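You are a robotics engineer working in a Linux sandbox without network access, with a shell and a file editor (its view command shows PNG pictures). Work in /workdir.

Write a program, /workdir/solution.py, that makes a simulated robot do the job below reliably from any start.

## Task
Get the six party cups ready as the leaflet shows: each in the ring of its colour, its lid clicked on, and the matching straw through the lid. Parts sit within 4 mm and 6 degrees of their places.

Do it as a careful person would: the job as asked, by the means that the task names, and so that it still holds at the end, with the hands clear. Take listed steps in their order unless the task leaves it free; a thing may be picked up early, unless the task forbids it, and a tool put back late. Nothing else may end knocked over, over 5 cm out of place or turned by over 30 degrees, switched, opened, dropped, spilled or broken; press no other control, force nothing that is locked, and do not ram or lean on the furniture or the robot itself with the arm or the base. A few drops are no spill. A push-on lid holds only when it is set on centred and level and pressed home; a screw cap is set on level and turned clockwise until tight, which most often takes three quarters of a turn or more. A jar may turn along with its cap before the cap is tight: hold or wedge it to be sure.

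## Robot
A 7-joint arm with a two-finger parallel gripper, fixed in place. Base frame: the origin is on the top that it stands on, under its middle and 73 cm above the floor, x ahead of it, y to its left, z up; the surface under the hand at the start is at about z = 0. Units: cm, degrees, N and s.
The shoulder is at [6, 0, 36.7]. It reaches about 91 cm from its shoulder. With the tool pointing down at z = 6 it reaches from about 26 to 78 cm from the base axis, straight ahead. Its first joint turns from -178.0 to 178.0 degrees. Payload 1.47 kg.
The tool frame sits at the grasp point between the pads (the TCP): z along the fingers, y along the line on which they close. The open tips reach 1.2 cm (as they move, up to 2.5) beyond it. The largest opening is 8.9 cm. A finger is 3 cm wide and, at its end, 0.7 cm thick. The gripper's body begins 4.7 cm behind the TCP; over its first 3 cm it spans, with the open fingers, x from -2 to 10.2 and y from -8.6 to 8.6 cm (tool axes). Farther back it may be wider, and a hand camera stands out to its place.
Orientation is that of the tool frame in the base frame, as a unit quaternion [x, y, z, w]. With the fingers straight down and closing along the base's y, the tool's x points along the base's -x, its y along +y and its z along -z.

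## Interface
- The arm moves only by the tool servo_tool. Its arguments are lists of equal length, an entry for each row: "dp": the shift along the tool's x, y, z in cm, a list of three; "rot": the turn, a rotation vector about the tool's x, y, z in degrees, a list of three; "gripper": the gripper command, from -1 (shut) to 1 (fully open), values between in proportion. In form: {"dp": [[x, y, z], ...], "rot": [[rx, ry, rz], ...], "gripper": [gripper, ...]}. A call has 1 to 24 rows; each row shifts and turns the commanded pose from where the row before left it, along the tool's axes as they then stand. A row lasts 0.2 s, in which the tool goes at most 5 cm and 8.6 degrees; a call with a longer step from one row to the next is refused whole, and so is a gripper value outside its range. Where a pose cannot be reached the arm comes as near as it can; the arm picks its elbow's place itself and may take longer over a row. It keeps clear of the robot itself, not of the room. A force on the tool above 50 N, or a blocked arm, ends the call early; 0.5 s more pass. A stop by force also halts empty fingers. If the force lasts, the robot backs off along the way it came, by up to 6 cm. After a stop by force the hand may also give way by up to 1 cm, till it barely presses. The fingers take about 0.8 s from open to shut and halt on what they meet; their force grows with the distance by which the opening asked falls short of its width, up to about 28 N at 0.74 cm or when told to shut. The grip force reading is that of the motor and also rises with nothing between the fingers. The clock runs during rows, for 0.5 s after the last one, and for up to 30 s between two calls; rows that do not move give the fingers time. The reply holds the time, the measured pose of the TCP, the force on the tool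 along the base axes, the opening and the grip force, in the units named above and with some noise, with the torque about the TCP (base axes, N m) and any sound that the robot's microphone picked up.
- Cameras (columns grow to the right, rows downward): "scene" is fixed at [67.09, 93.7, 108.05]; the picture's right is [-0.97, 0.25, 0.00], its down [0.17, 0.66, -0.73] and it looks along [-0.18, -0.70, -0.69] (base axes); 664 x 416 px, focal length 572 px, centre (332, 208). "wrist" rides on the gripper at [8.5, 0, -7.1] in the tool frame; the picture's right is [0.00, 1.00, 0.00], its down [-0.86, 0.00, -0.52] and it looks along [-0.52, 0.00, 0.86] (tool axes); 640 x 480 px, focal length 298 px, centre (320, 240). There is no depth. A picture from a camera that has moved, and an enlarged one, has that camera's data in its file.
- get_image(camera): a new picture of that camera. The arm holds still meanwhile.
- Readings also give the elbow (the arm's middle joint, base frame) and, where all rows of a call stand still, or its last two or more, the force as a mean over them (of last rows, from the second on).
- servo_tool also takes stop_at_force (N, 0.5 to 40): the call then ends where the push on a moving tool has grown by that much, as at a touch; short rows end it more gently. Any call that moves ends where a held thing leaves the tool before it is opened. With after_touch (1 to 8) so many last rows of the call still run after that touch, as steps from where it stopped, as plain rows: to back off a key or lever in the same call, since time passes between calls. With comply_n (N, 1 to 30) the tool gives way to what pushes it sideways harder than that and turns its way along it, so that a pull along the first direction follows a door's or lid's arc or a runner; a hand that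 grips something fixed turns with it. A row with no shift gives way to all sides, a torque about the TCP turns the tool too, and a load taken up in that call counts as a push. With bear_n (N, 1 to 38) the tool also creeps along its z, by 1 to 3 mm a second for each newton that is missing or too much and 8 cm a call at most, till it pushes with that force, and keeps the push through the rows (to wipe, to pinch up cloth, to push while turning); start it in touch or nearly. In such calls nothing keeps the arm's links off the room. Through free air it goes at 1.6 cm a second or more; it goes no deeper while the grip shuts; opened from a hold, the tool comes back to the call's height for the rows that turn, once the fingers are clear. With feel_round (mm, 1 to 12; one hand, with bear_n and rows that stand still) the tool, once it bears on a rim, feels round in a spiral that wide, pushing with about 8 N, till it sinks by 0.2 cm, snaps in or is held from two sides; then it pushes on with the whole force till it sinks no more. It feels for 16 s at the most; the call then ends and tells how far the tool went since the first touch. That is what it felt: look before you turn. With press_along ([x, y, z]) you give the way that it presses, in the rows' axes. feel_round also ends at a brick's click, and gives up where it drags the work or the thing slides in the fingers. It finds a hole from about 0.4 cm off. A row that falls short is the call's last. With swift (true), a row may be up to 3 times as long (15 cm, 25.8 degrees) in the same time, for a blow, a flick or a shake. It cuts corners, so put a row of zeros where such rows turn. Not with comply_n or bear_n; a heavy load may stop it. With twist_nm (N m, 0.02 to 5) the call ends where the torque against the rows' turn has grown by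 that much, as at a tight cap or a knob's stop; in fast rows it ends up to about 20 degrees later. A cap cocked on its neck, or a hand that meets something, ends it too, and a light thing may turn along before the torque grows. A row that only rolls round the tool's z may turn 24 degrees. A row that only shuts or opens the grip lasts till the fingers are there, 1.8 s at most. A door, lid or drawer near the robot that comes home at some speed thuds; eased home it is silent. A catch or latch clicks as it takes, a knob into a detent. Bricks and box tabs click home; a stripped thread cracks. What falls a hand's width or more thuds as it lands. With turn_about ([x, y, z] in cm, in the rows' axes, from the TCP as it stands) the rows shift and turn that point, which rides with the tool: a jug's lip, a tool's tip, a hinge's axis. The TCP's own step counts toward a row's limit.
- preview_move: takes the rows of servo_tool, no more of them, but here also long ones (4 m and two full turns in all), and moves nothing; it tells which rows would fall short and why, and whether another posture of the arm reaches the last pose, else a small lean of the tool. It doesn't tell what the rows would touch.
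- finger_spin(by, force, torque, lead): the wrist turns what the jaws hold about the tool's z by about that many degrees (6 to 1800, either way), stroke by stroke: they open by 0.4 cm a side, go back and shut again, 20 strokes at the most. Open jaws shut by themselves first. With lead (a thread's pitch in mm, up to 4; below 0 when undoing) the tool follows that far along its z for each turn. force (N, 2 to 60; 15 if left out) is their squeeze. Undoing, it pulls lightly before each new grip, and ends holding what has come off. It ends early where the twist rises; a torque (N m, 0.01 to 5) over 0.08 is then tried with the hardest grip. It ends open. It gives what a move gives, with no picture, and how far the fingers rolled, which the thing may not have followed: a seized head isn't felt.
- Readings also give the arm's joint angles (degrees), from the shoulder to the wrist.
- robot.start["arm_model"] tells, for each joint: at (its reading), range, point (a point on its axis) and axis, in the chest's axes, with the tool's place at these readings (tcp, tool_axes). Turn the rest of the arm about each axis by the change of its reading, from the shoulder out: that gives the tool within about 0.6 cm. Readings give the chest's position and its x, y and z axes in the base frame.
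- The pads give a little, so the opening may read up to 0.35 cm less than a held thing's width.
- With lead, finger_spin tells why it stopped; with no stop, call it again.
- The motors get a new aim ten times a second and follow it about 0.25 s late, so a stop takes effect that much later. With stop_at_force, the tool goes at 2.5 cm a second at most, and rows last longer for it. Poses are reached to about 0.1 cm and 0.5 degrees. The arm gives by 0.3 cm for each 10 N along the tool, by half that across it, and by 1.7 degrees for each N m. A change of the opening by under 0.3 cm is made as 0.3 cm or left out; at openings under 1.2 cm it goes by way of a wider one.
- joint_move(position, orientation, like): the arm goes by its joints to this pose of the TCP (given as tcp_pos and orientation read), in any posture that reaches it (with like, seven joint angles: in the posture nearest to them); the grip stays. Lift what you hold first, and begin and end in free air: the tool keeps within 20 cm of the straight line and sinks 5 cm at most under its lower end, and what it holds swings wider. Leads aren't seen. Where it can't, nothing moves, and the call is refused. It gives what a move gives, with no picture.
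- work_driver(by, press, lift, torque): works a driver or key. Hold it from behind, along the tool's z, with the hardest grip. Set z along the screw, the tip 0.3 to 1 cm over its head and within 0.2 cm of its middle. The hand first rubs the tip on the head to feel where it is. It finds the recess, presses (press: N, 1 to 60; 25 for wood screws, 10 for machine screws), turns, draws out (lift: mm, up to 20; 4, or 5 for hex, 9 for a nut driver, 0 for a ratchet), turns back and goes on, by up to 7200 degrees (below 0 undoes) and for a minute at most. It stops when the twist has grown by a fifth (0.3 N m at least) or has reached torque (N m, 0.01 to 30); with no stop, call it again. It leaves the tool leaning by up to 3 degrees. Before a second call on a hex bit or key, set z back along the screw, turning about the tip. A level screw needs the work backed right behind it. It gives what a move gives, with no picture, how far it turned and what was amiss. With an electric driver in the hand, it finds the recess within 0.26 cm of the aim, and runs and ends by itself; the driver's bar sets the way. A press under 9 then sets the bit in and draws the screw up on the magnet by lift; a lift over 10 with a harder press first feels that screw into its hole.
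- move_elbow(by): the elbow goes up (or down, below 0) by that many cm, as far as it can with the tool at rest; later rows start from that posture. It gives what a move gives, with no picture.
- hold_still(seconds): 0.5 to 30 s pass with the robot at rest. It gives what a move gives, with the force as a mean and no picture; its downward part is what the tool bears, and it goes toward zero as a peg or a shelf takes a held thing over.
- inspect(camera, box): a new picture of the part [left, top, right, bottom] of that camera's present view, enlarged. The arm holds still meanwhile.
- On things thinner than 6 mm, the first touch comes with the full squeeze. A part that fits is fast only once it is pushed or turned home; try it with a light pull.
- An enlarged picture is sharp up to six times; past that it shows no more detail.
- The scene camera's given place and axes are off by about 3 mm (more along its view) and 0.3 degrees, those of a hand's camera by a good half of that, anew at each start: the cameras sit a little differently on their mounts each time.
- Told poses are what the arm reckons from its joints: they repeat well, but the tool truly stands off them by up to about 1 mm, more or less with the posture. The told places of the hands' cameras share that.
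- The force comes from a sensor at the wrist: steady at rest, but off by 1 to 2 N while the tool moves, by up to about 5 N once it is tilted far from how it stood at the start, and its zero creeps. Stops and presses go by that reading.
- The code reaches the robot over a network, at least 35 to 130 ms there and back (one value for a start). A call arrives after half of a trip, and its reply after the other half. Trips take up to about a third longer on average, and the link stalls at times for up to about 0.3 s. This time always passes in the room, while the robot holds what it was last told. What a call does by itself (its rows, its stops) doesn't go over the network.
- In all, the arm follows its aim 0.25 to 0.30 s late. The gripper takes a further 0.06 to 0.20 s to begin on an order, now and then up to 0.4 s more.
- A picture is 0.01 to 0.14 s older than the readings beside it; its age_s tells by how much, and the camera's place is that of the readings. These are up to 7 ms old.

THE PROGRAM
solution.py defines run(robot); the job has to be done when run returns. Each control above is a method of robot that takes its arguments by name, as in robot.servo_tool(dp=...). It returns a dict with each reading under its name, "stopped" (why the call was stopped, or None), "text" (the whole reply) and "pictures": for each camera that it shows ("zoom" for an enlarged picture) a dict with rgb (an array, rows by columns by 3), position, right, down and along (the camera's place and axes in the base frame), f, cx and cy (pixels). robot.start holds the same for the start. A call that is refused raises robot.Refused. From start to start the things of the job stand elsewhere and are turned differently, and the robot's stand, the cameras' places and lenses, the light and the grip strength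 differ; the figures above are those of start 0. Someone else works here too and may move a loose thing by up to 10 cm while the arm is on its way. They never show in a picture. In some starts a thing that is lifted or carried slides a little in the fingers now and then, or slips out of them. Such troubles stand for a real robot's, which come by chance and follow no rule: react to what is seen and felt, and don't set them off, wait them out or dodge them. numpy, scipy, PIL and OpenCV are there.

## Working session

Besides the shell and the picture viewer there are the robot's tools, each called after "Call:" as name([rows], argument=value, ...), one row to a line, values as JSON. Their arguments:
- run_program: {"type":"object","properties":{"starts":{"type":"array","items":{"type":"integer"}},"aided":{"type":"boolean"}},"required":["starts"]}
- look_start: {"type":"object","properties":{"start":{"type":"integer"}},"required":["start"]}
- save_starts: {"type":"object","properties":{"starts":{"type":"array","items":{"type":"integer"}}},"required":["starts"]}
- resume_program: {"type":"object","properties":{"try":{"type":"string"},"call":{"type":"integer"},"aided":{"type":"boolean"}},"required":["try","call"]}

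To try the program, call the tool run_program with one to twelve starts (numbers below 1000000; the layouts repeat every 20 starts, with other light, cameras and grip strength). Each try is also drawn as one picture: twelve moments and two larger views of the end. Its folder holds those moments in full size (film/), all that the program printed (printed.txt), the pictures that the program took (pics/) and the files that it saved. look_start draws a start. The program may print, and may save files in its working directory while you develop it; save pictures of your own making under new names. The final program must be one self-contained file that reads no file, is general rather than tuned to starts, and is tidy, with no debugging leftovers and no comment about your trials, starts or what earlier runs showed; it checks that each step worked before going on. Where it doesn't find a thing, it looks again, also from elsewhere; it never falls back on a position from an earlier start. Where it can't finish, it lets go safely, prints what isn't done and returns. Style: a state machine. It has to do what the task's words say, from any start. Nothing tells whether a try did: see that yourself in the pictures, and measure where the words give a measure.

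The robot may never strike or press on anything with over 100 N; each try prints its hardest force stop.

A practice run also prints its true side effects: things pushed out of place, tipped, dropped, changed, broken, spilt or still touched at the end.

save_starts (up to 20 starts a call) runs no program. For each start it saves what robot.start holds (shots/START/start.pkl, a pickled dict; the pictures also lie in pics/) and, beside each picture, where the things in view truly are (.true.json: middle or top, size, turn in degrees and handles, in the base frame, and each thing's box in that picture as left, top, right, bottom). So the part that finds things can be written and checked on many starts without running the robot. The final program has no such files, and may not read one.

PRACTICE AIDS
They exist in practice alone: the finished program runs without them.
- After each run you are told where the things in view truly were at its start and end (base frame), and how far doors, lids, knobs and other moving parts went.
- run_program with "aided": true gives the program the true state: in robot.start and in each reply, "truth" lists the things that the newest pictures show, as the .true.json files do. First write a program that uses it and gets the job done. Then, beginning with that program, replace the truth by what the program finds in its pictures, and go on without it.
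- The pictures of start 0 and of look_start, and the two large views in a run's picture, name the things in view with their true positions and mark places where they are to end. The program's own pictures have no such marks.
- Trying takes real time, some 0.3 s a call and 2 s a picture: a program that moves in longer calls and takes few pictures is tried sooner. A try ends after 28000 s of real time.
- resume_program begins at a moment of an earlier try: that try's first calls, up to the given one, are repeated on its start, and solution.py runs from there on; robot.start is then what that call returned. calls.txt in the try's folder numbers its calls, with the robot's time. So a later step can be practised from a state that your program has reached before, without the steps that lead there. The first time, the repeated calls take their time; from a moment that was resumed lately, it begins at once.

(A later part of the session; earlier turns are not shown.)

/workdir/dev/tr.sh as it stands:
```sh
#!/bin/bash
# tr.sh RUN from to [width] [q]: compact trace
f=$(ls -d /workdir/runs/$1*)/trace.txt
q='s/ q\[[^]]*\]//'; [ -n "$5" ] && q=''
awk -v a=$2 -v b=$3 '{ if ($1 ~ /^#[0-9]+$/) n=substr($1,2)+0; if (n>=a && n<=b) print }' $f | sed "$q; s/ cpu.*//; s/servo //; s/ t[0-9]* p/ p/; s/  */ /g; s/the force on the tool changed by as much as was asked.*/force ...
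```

```bash
cd /workdir; cat src/f_hand.py; cat src/z_debug.py
```

```text
# ---------------------------------------------------------------- the robot's controls

class Hand:
    """Moves, grips and looks, and keeps the latest readings."""

    def __init__(self, robot, arm):
        self.robot, self.arm = robot, arm
        self.camera = Camera()
        self.asked = self.width = FULL_GAP
        self.heard, self.dropped = "", False
        self.idle = np.zeros((2, 3))
        self.note(robot.start)
        eye = told_pose(robot.start["pictures"]["wrist"])
        self.behind_eye = Pose(eye.to_local(self.pose.p), eye.R.T @ self.pose.R)

    def note(self, reply):
        self.pose = Pose(np.array(reply["tcp_pos"], float), Rotation.from_quat(reply["orientation"]).as_matrix())
        self.gap, self.squeeze, self.stopped = reply["finger_gap"], reply["gripper_force"], reply["stopped"]
        self.load, self.twist = np.array([reply.get("mean force", reply["wrist_force"]), reply["torque"]]) - self.idle
        self.dropped |= "left the tool" in (self.stopped or "")
        self.joints = np.array(reply["joint angles"], float)
        self.heard += " ".join(line for line in reply["text"].splitlines() if line.startswith("heard"))

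    def rows(self, path, still):
        """The rows that lead from the present pose along a path and then stand still."""
        p, R = np.vstack([self.pose.p, path.p]), np.vstack([self.pose.R[None], path.R])
        back, rest = R[:-1].swapaxes(1, 2), np.zeros((still, 3))
        return {"dp": np.vstack([(back @ np.diff(p, axis=0)[..., None])[..., 0], rest]).tolist(),
                "rot": np.vstack([turn_of(back @ R[1:]), rest]).tolist(),
                "gripper": [2 * self.asked / FULL_GAP - 1] * (len(path.p) + still)}

    def servo(self, path, still=1, **options):
        self.note(self.robot.servo_tool(**self.rows(path, still), **options))

    def follow(self, path):
        """Go along a path through free air, and keep the elbow up on the way."""
        for piece in np.array_split(np.arange(len(path.p)), -(-len(path.p) // 18)):
            if self.falls_short(path[piece]):
                self.raise_elbow(0.0)
                if self.falls_short(path[piece]):
                    raise Trouble("the arm cannot follow the route")
            self.servo(path[piece])
            if self.stopped:
                raise Trouble(f"the move was stopped: {self.stopped}")
            if np.linalg.norm(self.pose.p - path.p[piece[-1]]) > 1.0:
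                raise Trouble("the arm fell short")
            self.raise_elbow(5.0)

    def falls_short(self, path):
        return "would fall short" in self.robot.preview_move(**self.rows(path, 0))

    def raise_elbow(self, slack):
        """Swing the elbow back up if it has drifted aside by more than slack."""
        best = self.arm.solve(self.pose[None])[1][0, 3]
        elbow = self.arm.forward(self.joints[None])[1][0, 3]
        if np.linalg.norm(elbow - best) > slack:
            self.note(self.robot.move_elbow(by=30))

    def glide(self, target, step=2.5):
        """Go straight to a pose nearby."""
        path = straight(self.pose, target, step)
        for piece in np.array_split(np.arange(len(path.p)), -(-len(path.p) // 22)):
            self.servo(path[piece])
            if self.stopped:
                raise Trouble(f"the move was stopped: {self.stopped}")
        if np.linalg.norm(self.pose.p - target.p) > 0.8:
            raise Trouble("the arm fell short")

    def settle(self, target, point, tolerance):
        """Go to a pose and correct what is left over at this point of the tool."""
        self.glide(target)
        for _ in range(3):
            miss = target.to_base(point) - self.pose.to_base(point)
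            if np.linalg.norm(miss) < tolerance:
                break
            self.glide(self.pose.moved(0.7 * miss))

    def feel(self, target, force, step=0.5):
        """Go straight toward a pose until something is touched; tells whether it was."""
        path = straight(self.pose, target, max(step, np.linalg.norm(target.p - self.pose.p) / 21))
        self.servo(path, stop_at_force=force)
        return bool(self.stopped)

    def touch_down(self, target):
        """Lower the fingers round a lying straw till their tips touch what it lies on."""
        self.glide(self.pose.moved((target.p[2] + 0.35 - self.pose.p[2]) * EZ))
        self.grip(PINCH_START)
        self.feel(self.pose.moved(-0.7 * EZ), 2.5, 0.08)

    def nudge(self, shift):
        """Shift the arm's aim, also under load, and read the force at rest."""
        self.servo(self.pose.moved(shift)[None], still=3)

    def tare(self):
        """Take the force and the torque at rest as zero."""
        self.nudge(np.zeros(3))
        self.idle += [self.load, self.twist]
        self.load, self.twist = np.zeros((2, 3))

    def grip(self, gap):
        self.asked = gap
        self.servo(self.pose[None], still=0)

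    def seize(self, width):
        """Close hard on a lid's hub, gently on a thin wall, and on a straw by small degrees till it is just felt.

        Tells whether the part seems to be held.
        """
        self.width, self.dropped = width, False
        if width > 2 * STRAW_RADIUS:
            self.grip(width - 0.55 if width > 2 * HUB_RADIUS else 0.0)
            return self.holds()
        for gap in PINCHES:
            self.grip(PINCH_START)
            self.grip(gap)
            if self.holds() and self.squeeze > 0.55 or gap == PINCHES[-1] and self.gap < width + 0.02:
                return True
        return False

    def empty(self):
        """Whether the fingers surely hold nothing. A straw may be held too lightly to be felt."""
        return self.dropped or not -0.47 < self.gap - self.width < 0.2

    def holds(self):
        return self.squeeze > 0.35 and not self.empty()

    def twisted(self):
        """Whether the arm has strayed far from the posture that the routes are planned for."""
        return np.abs(self.arm.solve(self.pose[None])[0][0] - self.joints).max() > 45

    def swing_to(self, pose):
        """Go by the joints to a pose in free air, into the posture with the elbow up."""
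        self.note(self.robot.joint_move(position=pose.p.tolist(), orientation=Rotation.from_matrix(pose.R).as_quat().tolist(),
                                        like=self.arm.solve(pose[None])[0][0].tolist()))

    def shoot(self):
        """A picture, with the tool's pose and the fingers' gap at that moment."""
        picture = self.robot.get_image(camera="wrist")["pictures"]["wrist"]
        eye = told_pose(picture)
        self.pose = Pose(eye.to_base(self.behind_eye.p), eye.R @ self.behind_eye.R)
        return picture, self.pose, self.gap

    def look(self):
        return View(*self.shoot(), self.camera)


# ================================================================ development only
import pickle as _pk, time as _time, copy as _copy, traceback as _tb
np.set_printoptions(precision=2, suppress=True, linewidth=200)
_LOG = open("trace.txt", "w"); _LOOKS = []; _G = {}
def _say(*a):
    print(*a, file=_LOG); _LOG.flush()
class _Spy:
    def __init__(s, robot): s._r = robot; s.start = robot.start; 'arm_model' in s.start and _pk.dump(s.start, open('start.pkl', 'wb')); s.Refused = robot.Refused; s.n = 0; s.truth = robot.start.get("truth", []); s.clock = 0
    def __getattr__(s, k):
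        def call(**kw):
            s.n += 1
            try: r = getattr(s._r, k)(**kw)
            except s._r.Refused as e:
                _say("   #%d %s REFUSED %s" % (s.n, k, e)); raise
            s.truth = r.get("truth", s.truth) if k == "get_image" else s.truth; s.clock = r.get("clock", s.clock)
            if k == "preview_move":
                if "would fall short" in r: _say("   #%d preview %s" % (s.n, r["text"]))
            elif k != "get_image":
                extra = [l for l in r["text"].split("\n") if l.split(":")[0] not in ("clock", "tcp_pos", "orientation", "wrist_force", "torque", "finger_gap", "gripper_force", "joint angles", "elbow", "chest position", "chest axes", "mean force") and not l.startswith(("joints allow", "out of reach, appr") if k == "move_elbow" else "joints allow")]
                _say("   #%d %s n%d t%.0f p%s F%s g%.2f/%.1f q%s %s" % (s.n, k[:5], len(kw.get("dp", [])), r["clock"], np.array(r["tcp_pos"]), np.array(r.get("mean force", r["wrist_force"])).round(1), r["finger_gap"], r["gripper_force"], np.int32(np.round(r["joint angles"])), " | ".join(extra)[:200]))
            return r
        return call
def _true(part):
    name = {"cup": "party cup", "lid": "cup lid", "straw": "party straw"}[part.kind]
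    ts = [t for t in _G["spy"].truth if t["name"] == name]
    if not ts: return ""
    t = min(ts, key=lambda t: np.linalg.norm(part.middle - t["centre"]))
    return "err %s true tilt %s" % (part.middle - t["centre"], t["tilt"])
def _show(part): return "%s %s tilt %.1f s%.2f" % (part.name, part.foot, part.tilt, part.score)
_shoot = Hand.shoot
def _shoot2(self):
    out = _shoot(self); job = _G["job"]
    _LOOKS.append(_copy.deepcopy(dict(n=_G["spy"].n, state=_G["state"], step=job.step, tool=(out[1].p, out[1].R), gap=out[2], gains=self.camera.gains, mount=self.camera.mount, truth=_G["spy"].truth,
        held=job.held and vars(job.held), loose=[vars(p) for p in job.scene.loose], placed={k: vars(p) for k, p in job.scene.placed.items()},
        fixtures=[f and vars(f) for f in (job.scene.carrier, job.scene.rack, job.scene.leaflet)])))
    _say("   #%d picture" % _G["spy"].n)
    return out
Hand.shoot = _shoot2
def _wrap_method(name, after):
    old = getattr(Job, name)
    def new(self, *a, **k):
        out = old(self, *a, **k); _say("  ", name, after(self, out, *a)); return out
    setattr(Job, name, new)
_wrap_method("locate", lambda j, out, view, part, *a: _show(part) + " " + _true(part) + " %s" % out)
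_wrap_method("check_hold", lambda j, out, view, *a: _show(j.held) + " axis %s " % (j.held.axis * 57.3) + _true(j.held.carried_by(view.tool)) + " %s" % out)
_wrap_method("check_carrier", lambda j, out, *a: "%s %.1f s%.2f %s" % (j.scene.carrier.centre, j.scene.carrier.yaw, j.scene.carrier.score, out))
_wrap_method("check_placed", lambda j, out, view, k, c, *a: _show(j.scene.placed[k, c]) + " " + _true(j.scene.placed[k, c]) + " %s" % out)
def _state(name):
    old = getattr(Job, name)
    def new(self, *a, **k):
        _G["state"] = name; _say("==", name, self.step, *a, "cpu %.0f" % _time.process_time())
        try: out = old(self, *a, **k)
        except Trouble as e:
            _say("!! trouble", e); raise
        _pk.dump(_LOOKS, open("looks.pkl", "wb")) if name == "recover" else None
        if name == "search": _p = self.scene.loose[-1]; _say("   found", _show(_p), _p.axis, _true(_p))
        if name == "put_down": _say("   put at", _show(self.goal), self.goal.axis)
        if name == "calibrate": _say("  ", self.scene.carrier, self.scene.rack, self.scene.leaflet, *["\n   " + _show(p) for p in self.scene.loose])
        if name == "approach" and self.grasp: _say("   grasp %s lean %.0f at %.1f grounded %s errand %s cost %.2f" % (self.part.name, lean_of(self.grasp.hold), -self.grasp.hold.foot @ self.grasp.hold.axis, self.grasp.grounded, self.errand, self.grasp.cost))
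        return out
    setattr(Job, name, new)
for _n in ("wake", "survey", "calibrate", "choose", "approach", "take", "carry", "line_up", "set_cup", "fit_lid", "press_lid", "aim_straw", "thread_straw", "release", "finish", "recover", "search", "inspect", "give_up", "put_down", "turn_over"):
    if hasattr(Job, _n): _state(_n)
_OPT = {"troubles": 8}
class _Stop(BaseException): pass
_print = print
def print(*a, **k):
    if str(a[0]).startswith("Trouble"):
        _G["t"] = _G.get("t", 0) + 1
        if _G["t"] >= _OPT["troubles"]: raise _Stop()
    else: _print(*a, **k)
_upper_end = upper_end
def upper_end(view, held):
    out = _upper_end(view, held); _say("   upper end %.2f" % out, _true(held.carried_by(view.tool)))
    return out
def _hooks(job): pass
def run(robot):
    _G["spy"] = spy = _Spy(robot)
    if "resume" in _OPT:
        l, st = _OPT["resume"]; r = robot.hold_still(seconds=0.5); spy.n = l["n"] + 1
        job = Job(type("S", (), {"start": st})); job.robot = job.hand.robot = spy; job.hand.note(r); job.hand.asked = l["gap"]
        job.hand.camera.gains, job.hand.camera.mount = l["gains"], l["mount"]; sc = job.scene
        sc.carrier, sc.rack, sc.leaflet = [Fixture(**f) for f in l["fixtures"]]
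        sc.loose = [Part(**p) for p in l["loose"]]; sc.placed = {k: Part(**p) for k, p in l["placed"].items()}
        sc.homes = [Part(**p) for p in l["homes"]]; job.overview = [1]; job.wake = job.choose
    else: job = Job(spy)
    _G["job"] = job; _hooks(job)
    if "steps" in _OPT: job.steps = [s for s in job.steps if s not in job.scene.placed][:_OPT["steps"]]
    try: job.run()
    except _Stop: _print("stopped by the trouble limit")
    except Exception: _say(_tb.format_exc()); _print(_tb.format_exc()[-600:])
    finally: _pk.dump(_LOOKS, open("looks.pkl", "wb"))
```

```bash
cd /workdir; cat src/g_job.py
```

```text
# ---------------------------------------------------------------- the job

SURVEY_RADIUS, SURVEY_HEIGHT = 38.0, 40.0
SURVEY = ((-70, -90), (-25, -90), (20, -90), (45, 90), (0, 90), (-45, 90))
CALIBRATION = ((120, 0), (40, 10), (-40, -10), (-120, 0))
HUB_LEVEL = LID_SEATED + LID_HEIGHT
ENTRY = {"cup": CARRIER_TOP + 0.8, "lid": RIM_LEVEL + 0.6, "straw": HUB_LEVEL + 0.6}
MOST_STATES, MOST_TROUBLES = 110, 14


class Job:
    """The state machine: each state is a method that returns the next state."""

    def __init__(self, robot):
        arm = Arm(robot.start)
        self.robot, self.hand, self.scene = robot, Hand(robot, arm), Scene()
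        self.planner = Planner(arm, self.scene)
        self.steps = [(kind, colour) for kind in KINDS for colour in COLOURS]
        self.step = self.part = self.grasp = self.held = self.goal = self.yaw = self.way_back = self.straw_end = None
        self.overview, self.snags, self.inspected, self.errand = [], [], False, False
        self.states, self.troubles = Counter(), Counter()

    def run(self):
        state = self.wake
        while state:
            self.states[self.step] += 1
            if self.states[self.step] > MOST_STATES or self.troubles[self.step] > MOST_TROUBLES:
                state = self.give_up
            try:
                state = state()
            except (Trouble, self.robot.Refused, np.linalg.LinAlgError) as trouble:
                print(f"Trouble: {trouble}.")
                self.troubles[self.step] += 1
                state = self.recover
            self.planner.whim = min(0.2 * self.troubles[self.step], 1.5)

    def travel(self, pose):
        self.way_back = None
        self.hand.follow(self.planner.route(self.hand.pose, pose, self.hand.gap, self.held))

    def look_at(self, point, distance, side, lean=0.0):
        self.travel(self.planner.viewpoint(point, distance, side, lean, self.held))
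        return self.hand.look()

    # Getting to know the table.

    def wake(self):
        self.hand.glide(self.hand.pose.moved(max(SURVEY_HEIGHT - 2 - self.hand.pose.p[2], 0.5) * EZ))
        self.straighten()
        return self.survey

    def straighten(self):
        self.hand.swing_to(from_polar([SURVEY_RADIUS, bearing(self.hand.pose.p), SURVEY_HEIGHT, 0, 0, 0]))

    def sweep(self):
        """Pictures of the whole table from high up."""
        shots = []
        for azimuth, side in SURVEY:
            azimuth += self.planner.whim * self.planner.chance.uniform(-8, 8)
            self.travel(from_polar([SURVEY_RADIUS, azimuth, SURVEY_HEIGHT, side, 0, 0]))
            shots.append(self.hand.shoot())
        if not self.overview:
            self.hand.camera.balance([shot[0] for shot in shots])
        return [View(*shot, self.hand.camera) for shot in shots]

    def survey(self):
        self.scene = self.planner.scene = Scene()
        self.overview = self.sweep()
        self.scene.map(self.overview)
        return self.calibrate

    def calibrate(self):
        scene, camera = self.scene, self.hand.camera
        views = [self.look_at(scene.carrier.at(0, 0, CARRIER_TOP), 28, side, lean) for side, lean in CALIBRATION]
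        carrier = calibrate(views, scene.carrier, camera)
        if carrier.score < 0.6:
            raise Trouble("the carrier's rings are not seen well")
        for view in self.overview:
            view.remount(camera.mount)
        scene.map(self.overview)
        scene.carrier, scene.homes = carrier, [part.placed(part.foot, EZ) for part in scene.loose if part.tilt < 5]
        return self.choose

    # Finding a part.

    def choose(self):
        left = [step for step in self.steps if step not in self.scene.placed]
        if not left:
            return self.finish if self.inspected else self.inspect
        self.step = left[0]
        self.goal = self.scene.goal(*self.step)
        parts = [part for part in self.scene.loose if part.name == self.goal.name]
        if self.scene.lost or not parts:
            return self.search
        self.part = min(parts, key=lambda part: (self.snagged(part), apart(part.foot, self.goal.foot)))
        return self.approach

    def snagged(self, part):
        """How often no grasp was found for a part that lay like this one."""
        return sum(other.name == part.name and apart(other.middle, part.middle) < 2 for other in self.snags)

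    def look_round(self, point, distance, sides=(-100, 0, 100)):
        return [self.look_at(point, distance, side) for side in sides]

    def search(self):
        """Look for a part round where it was lost, and then all over the table."""
        scene = self.scene
        wanted = scene.lost.pop() if scene.lost else scene.likely_place(self.goal)
        centre = np.r_[wanted.middle[:2], 3.0]
        views = self.look_round(centre, 36)
        found = scene.find(wanted, views, centre, 26) or scene.find(wanted, views + self.sweep(), np.array([35.0, -5.0, 0.0]), 55)
        if not found:
            raise Trouble(f"the {wanted.name} is not to be seen")
        scene.loose.append(found)
        return self.choose

    def locate(self, view, part, slack):
        """Measure a loose part from near by, allowing for about this much of a shift."""
        others = self.scene.near(part)
        guesses, floor = [part], None
        if part.kind == "straw" and not part.fallen:
            floor = part.foot[2] + RACK_TOP
            grid = level_grid(part.foot, 1.6 * slack, 0.1, 0.0)
            response = straw_response([view], part.colour, grid, part.foot[2], floor)
            guesses.append(part.placed(grid.reshape(-1, 3)[response.argmax()] + part.foot[2] * EZ, EZ))
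        elif part.kind == "straw":
            guesses += [part.placed(part.foot + k * slack * unit(np.cross(EZ, part.axis)), part.axis) for k in (-0.6, 0.6)]
        elif part.kind == "lid":
            guesses += [lid for lid in detect_lids(view, part.foot, 2, part.foot[2], most=3) if apart(lid.foot, part.foot) < 3]
        elif not part.fallen and part.foot[2] < 1.5:
            guesses += detect_cups(view, part.colour, self.scene.backdrop(view))
        shift, lift, tilt = {"cup": (1.0, 0.25, 8), "lid": (0.5, 0.15, 5), "straw": (0.5, 0.08, 1.5)}[part.kind]
        spread, spans = slack * np.array([shift, shift, lift]), pixels(view, part, shift * np.array([0.8, 0.5, 0.25, 0, 0]))

        def refit(guess):
            return fit_part([view], guess, spread, slack * tilt, spans, others=others, floor=floor)

        seen = max(map(refit, guesses), key=lambda fit: fit.score)
        if part.kind == "cup":
            seen = best_tilt(seen, refit, CUP_HEIGHT, (9, 18))
        if seen.score < CONVINCING[part.kind]:
            self.scene.lose(part)
            raise Trouble(f"the {part.name} is not where it was")
        moved = np.linalg.norm(seen.middle - part.middle) > 1.2 * slack or angle_between(seen.axis, part.axis) > 6
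        part.foot, part.axis, part.score = seen.foot, seen.axis, seen.score
        return not moved

    # Taking it.

    def approach(self):
        """Go to a part. One that cannot be taken to its goal as it lies, or that is in the way, is first moved elsewhere."""
        hand, part, planner = self.hand, self.part, self.planner
        direct = planner.grasp(part, self.goal) if part.name == self.goal.name else None
        spare = None if direct and direct.cost < 10 else planner.grasp(part)
        self.grasp = direct if not spare or direct and direct.cost < spare.cost + 10 else spare
        self.errand = self.grasp is spare
        if not self.grasp:
            self.part = planner.blocker(part)
            if self.part:
                return self.approach
            if self.snagged(part) > 2:
                return self.give_up
            self.snags.append(part)
            self.scene.lose(part)
            raise Trouble(f"there is no room to grasp the {part.name}")
        part.foot, part.axis = self.grasp.part.foot, self.grasp.part.axis
        hand.asked = opening(girth(self.grasp.hold))
        self.travel(self.grasp.pose.backed(STANDOFF))
        return self.take if self.locate(hand.look(), part, 1.0) else self.approach

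    def take(self):
        hand, part, grasp = self.hand, self.part, self.grasp
        grasp.follow(part)
        self.way_back = grasp.pose.backed(STANDOFF)
        short = 0.7 * grasp.grounded * EZ
        hand.settle(grasp.pose.moved(short).backed(4.5), np.zeros(3), 0.15)
        if hand.feel(grasp.pose.moved(short), 6.0):
            raise Trouble(f"the fingers met something at the {part.name}")
        if not self.locate(hand.look(), part, 0.4):
            raise Trouble(f"the {part.name} has moved")
        grasp.follow(part)
        hand.settle(grasp.pose.moved(short), np.zeros(3), 0.1)
        if grasp.grounded:
            hand.touch_down(grasp.pose)
        sideways = hand.pose.R[:, 1]
        held = part.seen_from(hand.pose.moved((part.at(-grasp.hold.foot @ grasp.hold.axis) - hand.pose.p) @ sideways * sideways))
        if not hand.seize(girth(grasp.hold)):
            hand.grip(opening(hand.width))
            raise Trouble(f"the fingers missed the {part.name}")
        self.held, self.way_back = held, hand.pose.moved(grasp.way_out * STANDOFF)
        self.scene.loose.remove(part)
        hand.glide(self.way_back, 2.0)
        return self.put_down if self.errand else self.carry

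    def write_off(self):
        """Take the held part as lost."""
        part, self.held = self.held.carried_by(self.hand.pose), None
        self.scene.lose(part)
        raise Trouble(f"the {part.name} has left the fingers")

    def check_hold(self, view):
        """Measure how the held part sits in the fingers; tells whether that is about as before."""
        before = self.held.carried_by(view.tool)
        seen = fit_held(view, before)
        shown = seen.score > CONVINCING[seen.kind]
        if self.hand.empty() or not (shown or self.hand.holds()):
            self.write_off()
        if not shown:
            raise Trouble(f"the {seen.name} is not seen well in the fingers")
        self.held = seen.seen_from(view.tool)
        return angle_between(seen.axis, before.axis) < 6

    # Putting it in its place.

    def pose_at(self, height):
        """The tool's pose with the held part over its goal and its foot at this height."""
        return poses_for(self.held, self.goal.placed(np.r_[self.goal.foot[:2], height], self.goal.axis), self.yaw)

    def foot_height(self):
        return self.held.carried_by(self.hand.pose).foot[2]

    def in_hand(self, view):
        return [self.held.carried_by(view.tool)] if self.held else []

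    def carry(self):
        self.goal = self.scene.goal(*self.step)
        self.yaw, cost = self.planner.placing(self.held, self.goal)
        if not np.isfinite(cost) or self.held.kind == "straw" and not STRAW_LEANS[0] - 7 < lean_of(self.held) < STRAW_LEANS[1] + 10:
            return self.put_down
        above = self.pose_at(self.goal.foot[2] + self.scene.clear_rise(self.goal))
        self.travel(above.moved(aside_for_look(self.held, above)))
        view = self.hand.look()
        steady = self.check_hold(view)
        rings = self.check_carrier([view])
        if not (rings if self.held.kind == "cup" else self.check_base(view)) and not self.inspected:
            return self.inspect
        before, self.goal = self.goal, self.scene.goal(*self.step)
        return self.line_up if steady and apart(before.foot, self.goal.foot) < 1.0 else self.carry

    def check_carrier(self, views, guess=None):
        parts = self.scene.parts() + [part for view in views for part in self.in_hand(view)]
        carrier = fit_carrier(views, guess or self.scene.carrier, parts)
        if carrier.score > 0.4:
            self.scene.move_carrier(carrier)
        return carrier.score > 0.4

    def check_base(self, view):
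        """Measure the cup that a lid goes on, or the lid that a straw goes through."""
        kind, colour = self.step
        return self.check_placed([view], KINDS[KINDS.index(kind) - 1], colour)

    def check_placed(self, views, kind, colour):
        """Measure a part that stands in the carrier; tells whether it sits as it should."""
        part = self.scene.placed[kind, colour]
        others = [other for other in self.scene.near(part) if apart(other.foot, part.foot) > 3 or other.top[2] > part.top[2]]
        others += [held for view in views for held in self.in_hand(view)]
        floor = {"cup": CARRIER_TOP + 0.3, "lid": None, "straw": HUB_LEVEL + 0.2}[kind]
        pivot, spread, play, slant = ((HUB_LEVEL - STRAW_SEATED, (0.1, 0.1, 0.3), 1.0, 9) if kind == "straw"
                                      else (part.length, (0.3, 0.3, 0.06), 0.5, 6))

        def refit(guess):
            return fit_part(views, guess, spread, 1.5, pixels(views[0], part, (0.5, 0.3, 0, 0)), pivot, others=others, floor=floor)

        seen = refit(part.placed(part.at(pivot) - pivot * EZ, EZ))
        if kind == "straw":
            seen = best_tilt(seen, refit, pivot, (3,))
        off = np.linalg.norm(seen.at(pivot) - self.scene.goal(kind, colour).at(pivot))
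        sits = seen.score > 0.3 and seen.tilt < slant and off < play
        if sits:
            self.scene.placed[kind, colour] = seen
        return sits

    def line_up(self):
        hand, kind = self.hand, self.held.kind
        self.way_back = self.pose_at(self.foot_height())
        hand.glide(self.way_back)
        if kind == "straw":
            return self.aim_straw
        hand.glide(self.pose_at(ENTRY[kind] + 1.0))
        if not self.check_hold(hand.look()):
            raise Trouble(f"the {self.held.name} has swung in the fingers")
        hand.settle(self.pose_at(ENTRY[kind]), self.held.foot, 0.15)
        return self.set_cup if kind == "cup" else self.fit_lid

    def set_cup(self):
        if not self.hand.feel(self.pose_at(CARRIER_FLOOR + 0.4), 5.0):
            self.hand.feel(self.pose_at(CARRIER_FLOOR - 0.3), 3.0, 0.12)
        if self.foot_height() > CARRIER_FLOOR + 0.45:
            raise Trouble("the cup does not go down into its ring")
        return self.release

    def fit_lid(self):
        """Lower the lid over the rim. Where it catches, the torque tells on which side it has to go."""
        hand = self.hand
        for _ in range(7):
            hand.settle(self.pose_at(RIM_LEVEL + 0.3), self.held.foot, 0.06)
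            hand.tare()
            lowered = 0.0
            for depth in (self.foot_height() - RIM_LEVEL + 0.25, 0.15, 0.12):
                hand.nudge(-depth * EZ)
                lowered += depth
                if hand.load[2] > 2.2:
                    break
            if hand.empty():
                break
            if self.foot_height() < LID_RESTING + 0.25:
                return self.press_lid
            twist = 100 * hand.twist - np.cross(self.held.carried_by(hand.pose).foot - hand.pose.p, hand.load)
            self.goal = self.goal.placed(self.goal.foot + 0.1 * unit(np.cross(EZ, twist)), EZ)
            hand.nudge(lowered * EZ)
            self.check_hold(hand.look())
        raise Trouble("the lid does not go over the cup's rim")

    def press_lid(self):
        """Press step by step till the lid clicks, and keep the arm from yielding sideways."""
        hand = self.hand
        start, pushed, drift, hand.heard = hand.pose.p, np.zeros(3), np.zeros(3), ""
        while "snap" not in hand.heard and hand.load[2] < 40 and pushed[2] > -3.5:
            drift = 0.5 * drift + (0.7 * (start - hand.pose.p) + 0.012 * hand.load) * [1, 1, 0]
            shift = drift.clip(-0.2, 0.2) - 0.25 * EZ
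            hand.nudge(shift)
            pushed += shift
        hand.nudge(pushed * (hand.pose.p[2] - start[2] - pushed[2]) / min(pushed[2], -0.25))
        if "snap" not in hand.heard:
            raise Trouble("the lid did not click")
        return self.release

    def sighted(self, height, level):
        """The pose with the straw's tip at this height, on the line of sight to the lid's axis at that level.

        A picture tells the tip's distance least well, and on this line that does not matter.
        """
        pose = self.pose_at(level)
        sight = pose.R @ (self.held.foot - CAMERA_AT)
        return pose.moved((height - level) * sight / sight[2])

    def aim_straw(self):
        """Measure the tip against the white of the lid beside the hub, and the hole in the same picture."""
        hand, before = self.hand, self.held.foot
        pose = self.sighted(HUB_LEVEL + 1.6, LID_SEATED + LID_DISC)
        hand.glide(pose.moved((HUB_RADIUS + LID_RADIUS) / 2 * pose.R[:, 1]))
        view = hand.look()
        if not self.check_hold(view):
            raise Trouble(f"the {self.held.name} has swung in the fingers")
        if self.check_base(view):
            self.goal = self.scene.goal(*self.step)
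        self.straw_end = upper_end(view, self.held)
        return self.thread_straw if np.linalg.norm(self.held.foot - before) < 0.8 else self.aim_straw

    def thread_straw(self):
        """Put the tip a little way into the hole and go on down. A straw that misses slides up in the fingers."""
        hand, held = self.hand, self.held
        hand.glide(self.sighted(HUB_LEVEL + 1.2, HUB_LEVEL))
        hand.settle(self.sighted(ENTRY["straw"], HUB_LEVEL), held.foot, 0.06)
        blocked = hand.feel(self.sighted(HUB_LEVEL - 0.5, HUB_LEVEL), 4.0, 0.15) or hand.feel(self.pose_at(HUB_LEVEL - 1.5), 4.0, 0.2)
        if not blocked and upper_end(hand.look(), held) < max(self.straw_end, STRAW_LENGTH) + 0.85:
            fingers = hand.pose.to_base(box_corners((-1.5, 1.5), (0,), (tip_reach(hand.gap),)))[:, 2].min()
            hand.feel(self.pose_at(max(STRAW_SEATED - 0.4, self.foot_height() - fingers + HUB_LEVEL + 0.4)), 4.0)
            if self.foot_height() < HUB_LEVEL - 6:
                return self.release
        slide = min(HUB_LEVEL - self.foot_height(), (PALM - held.top[2]) / min(held.axis[2], -0.1))
        self.held = held.placed(held.at(slide), held.axis)
        raise Trouble("the straw missed the hole")

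    def let_go(self):
        self.hand.grip(opening(self.hand.width))
        self.held, self.way_back = None, self.hand.pose.moved(STANDOFF * EZ)

    def release(self):
        self.let_go()
        self.scene.placed[self.step], self.inspected = self.goal, False
        self.hand.glide(self.way_back)
        return self.choose if self.check_placed([self.hand.look()], *self.step) else self.inspect

    def inspect(self):
        """Look at the carrier from several sides. What does not sit as it should has to be done again."""
        scene = self.scene
        centre = scene.carrier.at(0, 0, LID_SEATED)
        views = self.look_round(centre, 28)
        if not (self.check_carrier(views) or self.check_carrier(views, search_carrier(views, centre, 16))):
            raise Trouble("the carrier is not to be seen")
        for colour in self.step[1:] if self.held else COLOURS:
            for kind in [kind for kind in reversed(KINDS) if (kind, colour) in scene.placed]:
                top = scene.placed[kind, colour].top
                if self.check_placed(views, kind, colour) or self.check_placed(self.look_round(top, 24, (140, 50, -50)), kind, colour):
                    break
                scene.lose(scene.placed.pop((kind, colour)))
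        self.inspected = True
        if self.held:
            return self.carry if scene.ready_for(*self.step) else self.put_down
        return self.choose

    # When things go wrong.

    def recover(self):
        """Get back into free air, see what is in the fingers, and go on from there."""
        hand = self.hand
        way_back, self.way_back = self.way_back, None
        hand.glide(way_back or hand.pose.moved(np.clip(SURVEY_HEIGHT - hand.pose.p[2], 0.1, 3) * EZ))
        if hand.twisted():
            with suppress(Trouble):
                hand.glide(hand.pose.moved(max(SURVEY_HEIGHT - 12 - hand.pose.p[2], 0.1) * EZ))
            self.straighten()
        if not self.scene.homes:
            return self.survey
        if not self.held:
            return self.choose
        if self.errand or not self.step or self.troubles[self.step] % 4 == 0:
            return self.put_down
        self.check_hold(hand.look())
        return self.carry

    def put_down(self):
        """Leave the held part at a free place, to take it anew."""
        hand, held = self.hand, self.held
        if hand.empty():
            self.write_off()
        self.errand = True
        self.goal, self.yaw = self.planner.resting_place(held, self.scene.goal(held.kind, held.colour or COLOURS[0]))
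        self.travel(self.pose_at(self.goal.foot[2] + STANDOFF))
        self.way_back = hand.pose
        if not hand.feel(self.pose_at(self.goal.foot[2] + 0.6), 5.0):
            hand.feel(self.pose_at(self.goal.foot[2] - (held.kind != "lid") * (MAT_TOP + 0.3)), 3.0, 0.12)
        self.scene.lose(held.carried_by(hand.pose))
        self.let_go()
        hand.glide(self.way_back)
        return self.choose

    def give_up(self):
        """Leave out the present step and those that build on it."""
        if not self.step:
            return self.finish()
        kind, colour = self.step
        self.steps = [step for step in self.steps if step[1] != colour or KINDS.index(step[0]) < KINDS.index(kind)]
        self.step = None
        return self.put_down if self.held else self.choose

    def finish(self):
        with suppress(Trouble, self.robot.Refused):
            if self.held:
                self.put_down()
            self.travel(from_polar([SURVEY_RADIUS, bearing(self.hand.pose.p), SURVEY_HEIGHT, 0, 0, 0]))
        left = [f"{colour} {kind}" for kind in KINDS for colour in COLOURS if (kind, colour) not in self.scene.placed]
        print("Not done: " + ", ".join(left) + "." if left else "All six cups are ready.")


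def run(robot):
    Job(robot).run()
```

```bash
cd /workdir; dev/tr.sh 032_start237 520 580 220; cat dev/hook_drop.py
```

```text
 #520 n4 p[45.29 9.09 14.92] F[3.4 1. 5.9] g2.84/27.9 
 check_hold lid [ 1.13 -0.14 3.73] tilt 161.9 s0.87 axis [-17.21 4.53 -54.47] err [ 0.01 -0.02 0.05] tt 6 True
 #522 n2 p[45.21 9.37 15.08] F[2. 2.7 9.8] g2.84/28.1 
 #523 n2 p[45.21 9.34 15.04] F[ 2.2 3.6 11.8] g2.84/27.9 
 #524 n2 p[45.21 9.31 15.04] F[ 2.7 4.7 12.7] g2.84/28.6 
 #525 n2 p[45.21 9.28 15.03] F[ 3.3 6.4 12.4] g2.84/27.8 
 #526 n4 p[45.22 9.27 15.03] F[ 3.3 6.3 12.5] g2.84/27.9 
 #527 n4 p[45.38 9.24 14.86] F[ 0.6 4.4 25.8] g2.88/28.2 
 #528 n4 p[45.29 9.2 14.91] F[ 5.2 5.6 10.3] g2.88/27.7 
 check_hold lid [ 0.92 -0.24 3.73] tilt 166.6 s0.87 axis [-10.71 7.88 -55.74] err [-0.02 0.01 -0.02] tt 8 False
 #530 n4 p[45.04 9.47 15. ] F[ 3.4 3.3 14.4] g2.88/27.9 
 #531 n2 p[45.07 9.47 14.98] F[ 2.7 4.6 15.7] g2.88/27.7 
 #532 n2 p[45.07 9.47 14.94] F[ 3.5 5.1 17.1] g2.88/28.1 
 #533 n2 p[45.08 9.45 14.93] F[ 4. 6.3 16.8] g2.88/28.2 
 #534 n4 p[45.09 9.44 14.92] F[ 4.1 6.2 16.9] g2.88/27.4 
 #535 n4 p[45.3 9.44 14.8 ] F[ 1.3 4.5 29.4] g2.88/28.2 
 #536 n4 p[45.19 9.43 14.82] F[ 6.5 5.6 14.4] g2.88/27.7 
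 check_hold lid [ 0.73 -0.32 3.74] tilt 168.4 s0.89 axis [ -4.44 10.68 -56.12] err [-0. -0.03 0.03] tt 8 False
 #538 n2 p[44.84 9.69 14.94] F[ 4.5 5.6 17.7] g2.88/28.2 
 #539 n2 p[44.85 9.7 14.93] F[ 3.4 5.2 20.4] g2.88/27.9 
 #540 n2 p[44.85 9.7 14.91] F[ 3. 6.2 22.4] g2.88/28.1 
 #541 n2 p[44.85 9.7 14.91] F[ 3. 6.5 22.1] g2.88/27.8 
 #542 n4 p[44.85 9.71 14.9 ] F[ 3. 6.5 22.1] g2.88/28.0 
 #543 n4 p[44.94 9.72 14.83] F[-2.1 4.9 37.6] g2.88/27.7 
 #544 n4 p[44.87 9.72 14.86] F[ 3.4 7.2 22.3] g2.88/27.9 
 check_hold lid [ 0.61 -0.35 3.76] tilt 168.4 s0.89 axis [ -0.44 11.51 -56.13] err [ 0.01 0.01 -0.04] tt 5 True
 #546 n2 p[44.61 9.86 14.9 ] F[-0.1 5.2 27.2] g2.88/28.3 
 #547 n2 p[44.63 9.86 14.88] F[-2.4 6.8 29.4] g2.88/28.3 
 #548 n2 p[44.66 9.87 14.87] F[-4.3 7.4 32.2] g2.88/27.5 
 #549 n2 p[44.67 9.87 14.86] F[-4.3 8.6 32.1] g2.88/27.9 
 #550 n4 p[44.68 9.88 14.85] F[-4.2 8.6 32.1] g2.88/28.2 
 #551 n4 p[44.78 9.94 14.78] F[-8.5 6.8 46.7] g2.88/27.7 
 #552 n4 p[44.73 9.92 14.83] F[-3.7 8.9 32.5] g2.88/28.2 
 check_hold lid [ 0.55 -0.34 3.76] tilt 168.3 s0.88 axis [ 1.76 11.48 -56.11] err [-0.04 0.01 -0.03] tt 4 True
 #554 n2 p[44.55 9.95 14.86] F[-4.3 8.5 35.2] g2.88/27.7 
 #555 n2 p[44.54 9.94 14.85] F[-5.8 8.5 37.4] g2.88/27.3 
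 #556 n2 p[44.56 9.94 14.84] F[-8.9 8.3 40.8] g2.88/28.5 
 #557 n2 p[44.56 9.94 14.84] F[-8.5 8.5 40.5] g2.88/27.9 
 #558 n4 p[44.57 9.94 14.84] F[-8.5 8.4 40.5] g2.88/27.9 
 #559 n4 p[44.53 10. 14.87] F[-0.8 1. 3. ] g2.84/28.0 stops so far: 1, the hardest at 60 N | stopped in row 2: the force on the tool passed its limit at 60 N (the readings are from after the stop); the commanded pose is 
 #560 n4 p[44.61 10.05 14.88] F[-1.7 1.1 6.2] g2.84/28.2 stops so far: 1, the hardest at 60 N
 #561 n4 p[44.63 10.06 14.87] F[-1.8 0.1 8.5] g2.84/27.3 stops so far: 1, the hardest at 60 N
 #562 n4 p[44.57 9.96 15.48] F[ 0.7 -0.3 -0.6] g2.84/28.1 stops so far: 1, the hardest at 60 N
 check_hold lid [ 0.56 -0.3 3.81] tilt 169.6 s0.88 axis [ 2.32 10.08 -56.36] err [-0.05 0.02 -0.01] tt 2 True
 #564 n2 p[44.55 9.93 14.94] F[-0.4 1.1 2.7] g2.84/28.1 stops so far: 1, the hardest at 60 N
 #565 n2 p[44.58 9.89 14.9 ] F[-1.9 3.6 6.1] g2.84/28.7 stops so far: 1, the hardest at 60 N
 #566 n2 p[44.6 9.88 14.9 ] F[-2.6 4.1 6.7] g2.84/27.9 stops so far: 1, the hardest at 60 N
 #567 n2 p[44.58 9.87 14.88] F[-1.9 4.5 8.1] g2.84/28.2 stops so far: 1, the hardest at 60 N
 #568 n4 p[44.58 9.87 14.88] F[-1.9 4.5 8. ] g2.84/28.5 stops so far: 1, the hardest at 60 N
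 #569 n4 p[44.68 9.85 14.85] F[-6.1 2.2 22. ] g2.84/27.9 stops so far: 1, the hardest at 60 N
 #570 n4 p[44.63 9.85 14.89] F[-0.9 5. 8.2] g2.84/28.4 stops so far: 1, the hardest at 60 N
 check_hold lid [ 0.48 -0.31 3.82] tilt 169.1 s0.86 axis [ 4.63 9.83 -56.26] err [0.02 0.03 0. ] tt 3 True
!! trouble the lid does not go over the cup's rim
== recover ('lid', 'purple')
 #572 n6 p[45.19 8.75 18.55] F[ 1.9 0.6 -0.6] g2.84/28.0 stops so far: 1, the hardest at 60 N
 check_hold lid [ 0.51 -0.3 3.83] tilt 169.6 s0.84 axis [ 3.75 9.61 -56.36] err [-0.03 0.01 -0.05] tt 26 True
== carry ('lid', 'purple')
 #575 n12 p[42.93 13.78 18.76] F[ 1.2 -0.2 -0.7] g2.84/27.8 stops so far: 1, the hardest at 60 N
 check_hold lid [ 0.48 -0.3 3.86] tilt 169.6 s0.89 axis [ 3.7 9.65 -56.36] err [-0.02 -0.01 -0.04] tt 0 True
 check_carrier [46.45 0.01] 125.9 s0.87 True
 check_placed purple cup [45.01 8.99 2.14] tilt 0.2 s0.52 err [ 0. -0.02 -0.11] tt 0 True
== line_up ('lid', 'purple')
 #577 n4 p[44.93 9.77 18.77] F[ 1.4 0.1 -0.6] g2.84/27.9 stops so far: 1, the hardest at 60 N
 #578 n4 p[44.9 9.79 16.1 ] F[ 1.2 0.1 -0.5] g2.84/28.5 stops so far: 1, the hardest at 60 N
 check_hold lid [ 0.52 -0.29 3.83] tilt 169.9 s0.88 axis [ 3.24 9.52 -56.41] err [0. 0.04 0.03] tt 0 True
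 #580 n2 p[44.95 9.82 15.14] F[ 1. 0.2 -0.6] g2.84/28.0 stops so far: 1, the hardest at 60 N
== fit_lid ('lid', 'purple')
def _hooks(job):
    rng = np.random.default_rng(int(abs(job.hand.behind_eye.p[0] * 1e3 + job.hand.pose.p[0] * 1e3)) + _OPT.get("seed", 0)); old = Hand.servo; done = set(); left = {}
    def servo(self, path, still=1, **options):
        if job.held and not options and not job.errand and len(path.p) > 2 and job.held.kind in _OPT["drop"] and job.step not in done and _G.get("state") in ("take", "carry", "line_up"):
            left.setdefault(job.step, rng.uniform(*_OPT.get("range", (3, 28))))
            gone = np.cumsum(np.linalg.norm(np.diff(np.vstack([self.pose.p, path.p]), axis=0), axis=1))
            if gone[-1] > left[job.step]:
                done.add(job.step); k = int(np.argmax(gone > left[job.step])); rows = self.rows(path[:k + 3], 1)
                rows["gripper"][k:] = [2 * (self.width + 1.2) / FULL_GAP - 1] * (len(rows["gripper"]) - k)
                self.note(self.robot.servo_tool(**rows)); _say("   DROP", job.step, _G["state"], "from", job.held.carried_by(path[k]).foot)
                self.robot.hold_still(seconds=1.5); old(self, self.pose[None], 0); self.stopped, self.dropped = "injected", True
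                return
            left[job.step] -= gone[-1]
        return old(self, path, still, **options)
    Hand.servo = servo
```

```bash
cd /workdir; dev/tr.sh 032_start237 470 521 220; dev/tr.sh 032_start237 580 600 200
```

```text
 #470 n15 p[39.71 5.85 32.43] F[ 0.7 -0.1 -0.3] g0.00/22.4 
 #472 n15 p[39.38 0.18 29.55] F[ 0.6 -0.3 -0.3] g0.00/22.5 
 #475 n10 p[41.72 2.7 29.51] F[ 0.7 -0.1 -0.1] g0.00/23.0 
 #478 n19 p[37.07 8.68 29.55] F[ 0.6 0. -0.1] g0.00/22.0 
 found lid [42.34 -2.32 3.21] tilt 6.2 s0.62 [-0.11 -0.02 0.99] err [ 4.02 -6.64 -6.77] tt 0
== choose ('lid', 'purple')
== approach ('lid', 'purple')
!! trouble there is no room to grasp the lid
== recover ('lid', 'purple')
 #480 n4 p[37.04 8.66 32.5 ] F[ 0.8 0. -0.1] g0.00/23.2 
== choose ('lid', 'purple')
== search ('lid', 'purple')
 #482 n15 p[40.55 1.17 30.9 ] F[0.9 0.1 0. ] g0.00/22.5 
 #484 n14 p[41.88 -6.8 29.42] F[ 0.8 -0.3 -0.2] g0.00/22.2 
 #487 n16 p[46.65 -2.63 29.54] F[ 0.6 0. -0.5] g0.00/22.7 
 #490 n18 p[42.19 -2.52 29.81] F[ 0.9 -0.1 0.2] g0.00/23.1 
 found lid [42.63 -1.95 5.57] tilt 9.7 s0.58 [-0.04 0.16 0.99] err [ 4.39 -6.06 -4.42] tt 0
== choose ('lid', 'purple')
== approach ('lid', 'purple')
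 #493 n14 p[ 32.82 -16.02 29.79] F[0.9 0.3 0.1] g4.28/0.2 
 #495 n13 p[ 19.36 -22.31 29.81] F[ 1.5 0.5 -0.3] g4.28/0.0 
 #497 n13 p[ 13.15 -22.42 11.53] F[ 1.3 0.6 -0.4] g4.28/0.0 
 locate lid [ 11.34 -19.39 0.6 ] tilt 0.6 s0.81 err [ 0.04 -0.01 0.02] tt 0 True
 grasp lid lean -20 at 4.0 grounded False errand False cost 1.00
== take ('lid', 'purple')
 #499 n4 p[ 12.61 -20.71 8.81] F[1.4 0.6 0.2] g4.28/0.0 
 #500 n12 p[ 11.51 -19.61 4.53] F[1.4 0.1 0.2] g4.28/0.2 
 locate lid [ 11.32 -19.36 0.62] tilt 0.2 s0.90 err [0.03 0.04 0.04] tt 0 True
 #502 n2 p[ 11.45 -19.46 4.63] F[1. 0.3 0.1] g4.28/0.1 
 #503 n1 p[ 11.46 -19.48 4.64] F[1.1 0.4 0.4] g2.81/28.5 
 #504 n6 p[ 11.82 -19.61 12.05] F[ 1.5 0.4 -0.1] g2.81/27.5 
== carry ('lid', 'purple')
 #506 n14 p[ 33.27 -17.2 25.01] F[ 1.5 0.7 -0.6] g2.81/27.4 
 #508 n13 p[42.83 9.46 18.86] F[ 2.1 0.8 -0.2] g2.81/28.3 
 check_hold lid [ 1.22 -0.02 3.84] tilt 159.5 s0.93 axis [-20.08 -0.09 -53.66] err [-0.06 0.01 -0.03] tt 0 True
 check_carrier [46.41 0.12] 126.1 s0.85 True
 check_placed purple cup [45.28 9.12 2.15] tilt 1.6 s0.50 err [ 0.06 -0.05 -0.1 ] tt 0 True
== line_up ('lid', 'purple')
 #510 n2 p[45.24 9.1 18.85] F[ 1.9 0.5 -0.1] g2.81/27.7 
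 #511 n4 p[45.3 9.2 16.37] F[ 1.6 0.7 -0.2] g2.81/28.1 
 check_hold lid [ 1.25 -0.01 3.82] tilt 159.2 s0.92 axis [-20.33 -0.07 -53.57] err [-0.07 0.05 -0.03] tt 0 True
 #513 n2 p[45.2 9.21 15.34] F[2. 0.4 0. ] g2.81/28.3 
== fit_lid ('lid', 'purple')
 #514 n2 p[45.41 9.17 15.26] F[1.1 1.9 6. ] g2.81/27.6 
 #515 n2 p[45.34 9.13 15.15] F[1.4 2. 8.1] g2.81/28.3 
 #516 n2 p[45.34 9.12 15.13] F[2.2 1.6 8.2] g2.81/27.4 
 #517 n2 p[45.32 9.1 15.07] F[2.6 0.6 9.4] g2.81/27.5 
 #518 n4 p[45.32 9.11 15.07] F[2.5 0.8 9.3] g2.81/28.3 
 #519 n4 p[45.42 9.1 14.89] F[-0. 0.5 19.9] g2.84/27.8 
 #520 n4 p[45.29 9.09 14.92] F[3.4 1. 5.9] g2.84/27.9 
 check_hold lid [ 1.13 -0.14 3.73] tilt 161.9 s0.87 axis [-17.21 4.53 -54.47] err [ 0.01 -0.02 0.05] tt 6 True
 #580 n2 p[44.95 9.82 15.14] F[ 1. 0.2 -0.6] g2.84/28.0 stops so far: 1, the hardest at 60 N
== fit_lid ('lid', 'purple')
 #581 n2 p[44.93 9.82 14.78] F[ 1.1 -0.1 -0.4] g2.84/27.6 stops so far: 1, the hardest at 60 N
 #582 n4 p[44.93 9.82 14.79] F[ 1. -0.2 -0.4] g2.84/27.6 stops so far: 1, the hardest at 60 N
 #583 n4 p[44.92 9.82 14.24] F[ 1.2 0. -0.4] g2.84/27.5 stops so far: 1, the hardest at 60 N
 #584 n4 p[44.94 9.81 14.09] F[ 1.3 0. -0.5] g2.84/27.8 stops so far: 1, the hardest at 60 N
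 #585 n4 p[44.94 9.83 14. ] F[ 0.9 0.2 -0.3] g2.84/27.6 stops so far: 1, the hardest at 60 N
== press_lid ('lid', 'purple')
 #586 n4 p[45. 9.83 13.92] F[ 0.1 -0.2 3.3] g2.84/27.5 stops so far: 1, the hardest at 60 N
 #587 n4 p[45.08 9.86 13.93] F[-0.6 -0.7 8.2] g2.84/27.6 stops so far: 1, the hardest at 60 N
 #588 n4 p[45.03 9.84 13.79] F[ 0.5 -0.3 11.1] g2.81/27.6 heard: snap | stops so far: 1, the hardest at 60 N
 #589 n4 p[45.01 9.81 13.82] F[1.6 0.2 2.1] g2.81/27.5 stops so far: 1, the hardest at 60 N
== release ('lid', 'purple')
 #590 n1 p[44.91 9.86 13.72] F[1.2 0.1 1.1] g4.32/0.0 stops so far: 1, the hardest at 60 N
 #591 n5 p[44.91 9.83 21.25] F[ 1.4 -0.1 -0.4] g4.28/0.0 stops so far: 1, the hardest at 60 N
 check_placed lid [45. 8.98 9.99] tilt 0.6 s0.75 err [ 0. -0.03 0.01] tt 0 True
== choose ('lid', 'purple')
== approach ('lid', 'blue')
 #594 n12 p[ 35.2 -19.87 21.29] F[ 1.1 -0.1 -0.1] g4.28/0.0 stops so far: 1, the hardest at 60 N
 #596 n12 p[ 18.49 -29.73 11.71] F[ 0.6 -0.1 -0.2] g4.28/0.0 stops so far: 1, the hardest at 60 N
 locate lid [ 17.94 -26.97 0.61] tilt 0.7 s0.73 err [-29.96 -17.79 -9.37] tt 0 True
 grasp lid lean -15 at 3.9 grounded False errand False cost 0.66
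== take ('lid', 'blue')
 #598 n4 p[ 18.14 -28.3 8.9 ] F[ 0.4 -0.1 0. ] g4.28/0.0 stops so far: 1, the hardest at 60 N
 #599 n12 p[ 17.98 -27.22 4.49] F[ 0.1 -0.2 0.1] g4.28/0.0 stops so far: 1, the hardest at 60 N
 locate lid [ 17.97 -26.94 0.59] tilt 0.1 s0.90 err [-29.93 -17.74 -9.38] tt 0 True
```

```bash
cd /workdir; ls runs/032_start237 runs/032_start237/film 2>/dev/null | head -30; ls runs/032_start237/pics | wc -l; dev/tr.sh 032_start237 425 470 200; cat dev/t43.py
```

```text
runs/032_start237:
calls.txt
film.png
looks.pkl
printed.txt
solution.py
start.pkl
trace.txt
0
 #426 n13 p[54.72 25.37 12.63] F[ 1.7 -1. -2.1] g6.23/15.9 
 #427 move_ n0 p[54.74 25.37 12.57] F[ 1.7 -0.7 -2.3] g6.23/16.3 
 #428 n16 p[54.81 25.4 5.68] F[ 1.8 -0.4 -1.9] g6.23/16.1 
 #429 n7 p[54.73 25.4 5.04] F[ 1.5 -0.7 -2. ] g6.23/15.8 
 #430 n1 p[54.73 25.4 5.03] F[ 1.5 -0.6 -1.9] g7.78/0.1 
 #431 n6 p[54.69 25.4 12.61] F[ 1.6 -0.7 -2. ] g7.78/0.0 
 put at lid [55.48 24.67 4.77] tilt 58.0 s0.79 [ 0.7 -0.48 0.53]
== choose ('lid', 'purple')
== search ('lid', 'purple')
 #433 n11 p[55.98 22.63 21. ] F[ 0.4 -0.6 -0.9] g7.78/0.0 
 #435 n11 p[57.08 19.83 29.57] F[ 0.4 -0.3 -0.2] g7.78/0.1 
 #438 n16 p[60.26 25.98 29.49] F[ 0.2 0.2 -0.3] g7.78/0.2 
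 #441 n17 p[53.37 27.51 29.49] F[ 0.6 0.2 -0.3] g7.78/0.0 
 found lid [53.01 25.37 0.57] tilt 1.1 s0.89 [0.01 0.02 1. ] err [14.82 21.08 -9.41] tt 0
== choose ('lid', 'purple')
== approach ('lid', 'purple')
 #444 n15 p[53.08 25.57 11.64] F[ 0.3 0. -0.2] g4.28/0.1 
 locate lid [52.94 25.4 0.61] tilt 0.7 s0.77 err [14.76 21.11 -9.37] tt 0 True
 grasp lid lean 0 at 3.6 grounded False errand False cost 0.10
== take ('lid', 'purple')
 #446 n4 p[53.08 25.45 8.73] F[ 0.8 0.1 -0.2] g4.28/0.0 
 #447 n12 p[53.05 25.47 4.25] F[0.5 0.2 0. ] g4.28/0.1 
 locate lid [52.94 25.46 0.6 ] tilt 0.1 s0.89 err [14.74 21.16 -9.37] tt 0 True
 #449 n2 p[52.97 25.47 4.15] F[ 0.3 -0.1 -0.2] g4.28/0.0 
 #450 n1 p[52.97 25.47 4.15] F[ 0.4 -0.2 -0.1] g2.77/28.0 
 #451 n6 p[52.99 25.55 11.7 ] F[ 0.7 -0.1 -0.1] g2.77/27.1 
== carry ('lid', 'purple')
 #453 n11 p[41.27 7.7 18.43] F[ 0.4 -0.3 -0.2] g3.96/0.2 
 DROP ('lid', 'purple') carry from [43.83 11.75 14.97]
 #454 hold_ n0 p[41.28 7.72 18.43] F[ 0.4 -0.2 -0.2] g3.96/0.0 
 #455 n1 p[41.28 7.72 18.42] F[ 0.5 -0.2 -0.2] g0.00/22.3 
!! trouble the move was stopped: injected
== recover ('lid', 'purple')
 #456 n4 p[41.28 7.75 21.4 ] F[ 0.4 -0.2 -0.3] g0.00/22.3 
!! trouble the lid has left the fingers
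== recover ('lid', 'purple')
 #458 n4 p[41.33 7.71 24.44] F[ 0.5 -0.4 -0.2] g0.00/22.6 
== choose ('lid', 'purple')
== search ('lid', 'purple')
 #460 n16 p[42.15 3.36 29.49] F[ 0.6 0. -0.1] g0.00/22.7 
 #463 n15 p[45.65 8.65 29.45] F[ 0.4 0. -0.2] g0.00/22.8 
 #466 n18 p[39.24 11.65 29.5 ] F[ 0.6 -0.3 -0.2] g0.00/22.8 
 found lid [37.76 4.4 5.61] tilt 8.8 s0.63 [-0.14 -0.07 0.99] err [-0.59 0.02 -4.38] tt 0
== choose ('lid', 'purple')
== approach ('lid', 'purple')
!! trouble there is no room to grasp the lid
== recover ('lid', 'purple')
 #468 n4 p[39.21 11.66 32.5 ] F[ 0.6 -0.4 -0.4] g0.00/22.5 
== choose ('lid', 'purple')
== search ('lid', 'purple')
 #470 n15 p[39.71 5.85 32.43] F[ 0.7 -0.1 -0.3] g0.00/22.4 
from replay import *
import sys
L=looks(sys.argv[1]); want=[int(a) for a in sys.argv[2:]]
ims=[]
for n in want:
    l=min(L,key=lambda l:abs(l['n']-n)); im=np.ascontiguousarray(np.uint8(np.clip(view_of(l).rgb,0,1)**0.8*255)); cv2.putText(im,'%d %s'%(l['n'],l['state']),(5,18),0,0.6,(255,255,0),2)
    ims.append(cv2.resize(im,None,fx=0.75,fy=0.75,interpolation=cv2.INTER_AREA))
sheet(ims,3 if len(ims)>4 else 2)ls: cannot access 'runs/032_start237/pics': No such file or directory
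```

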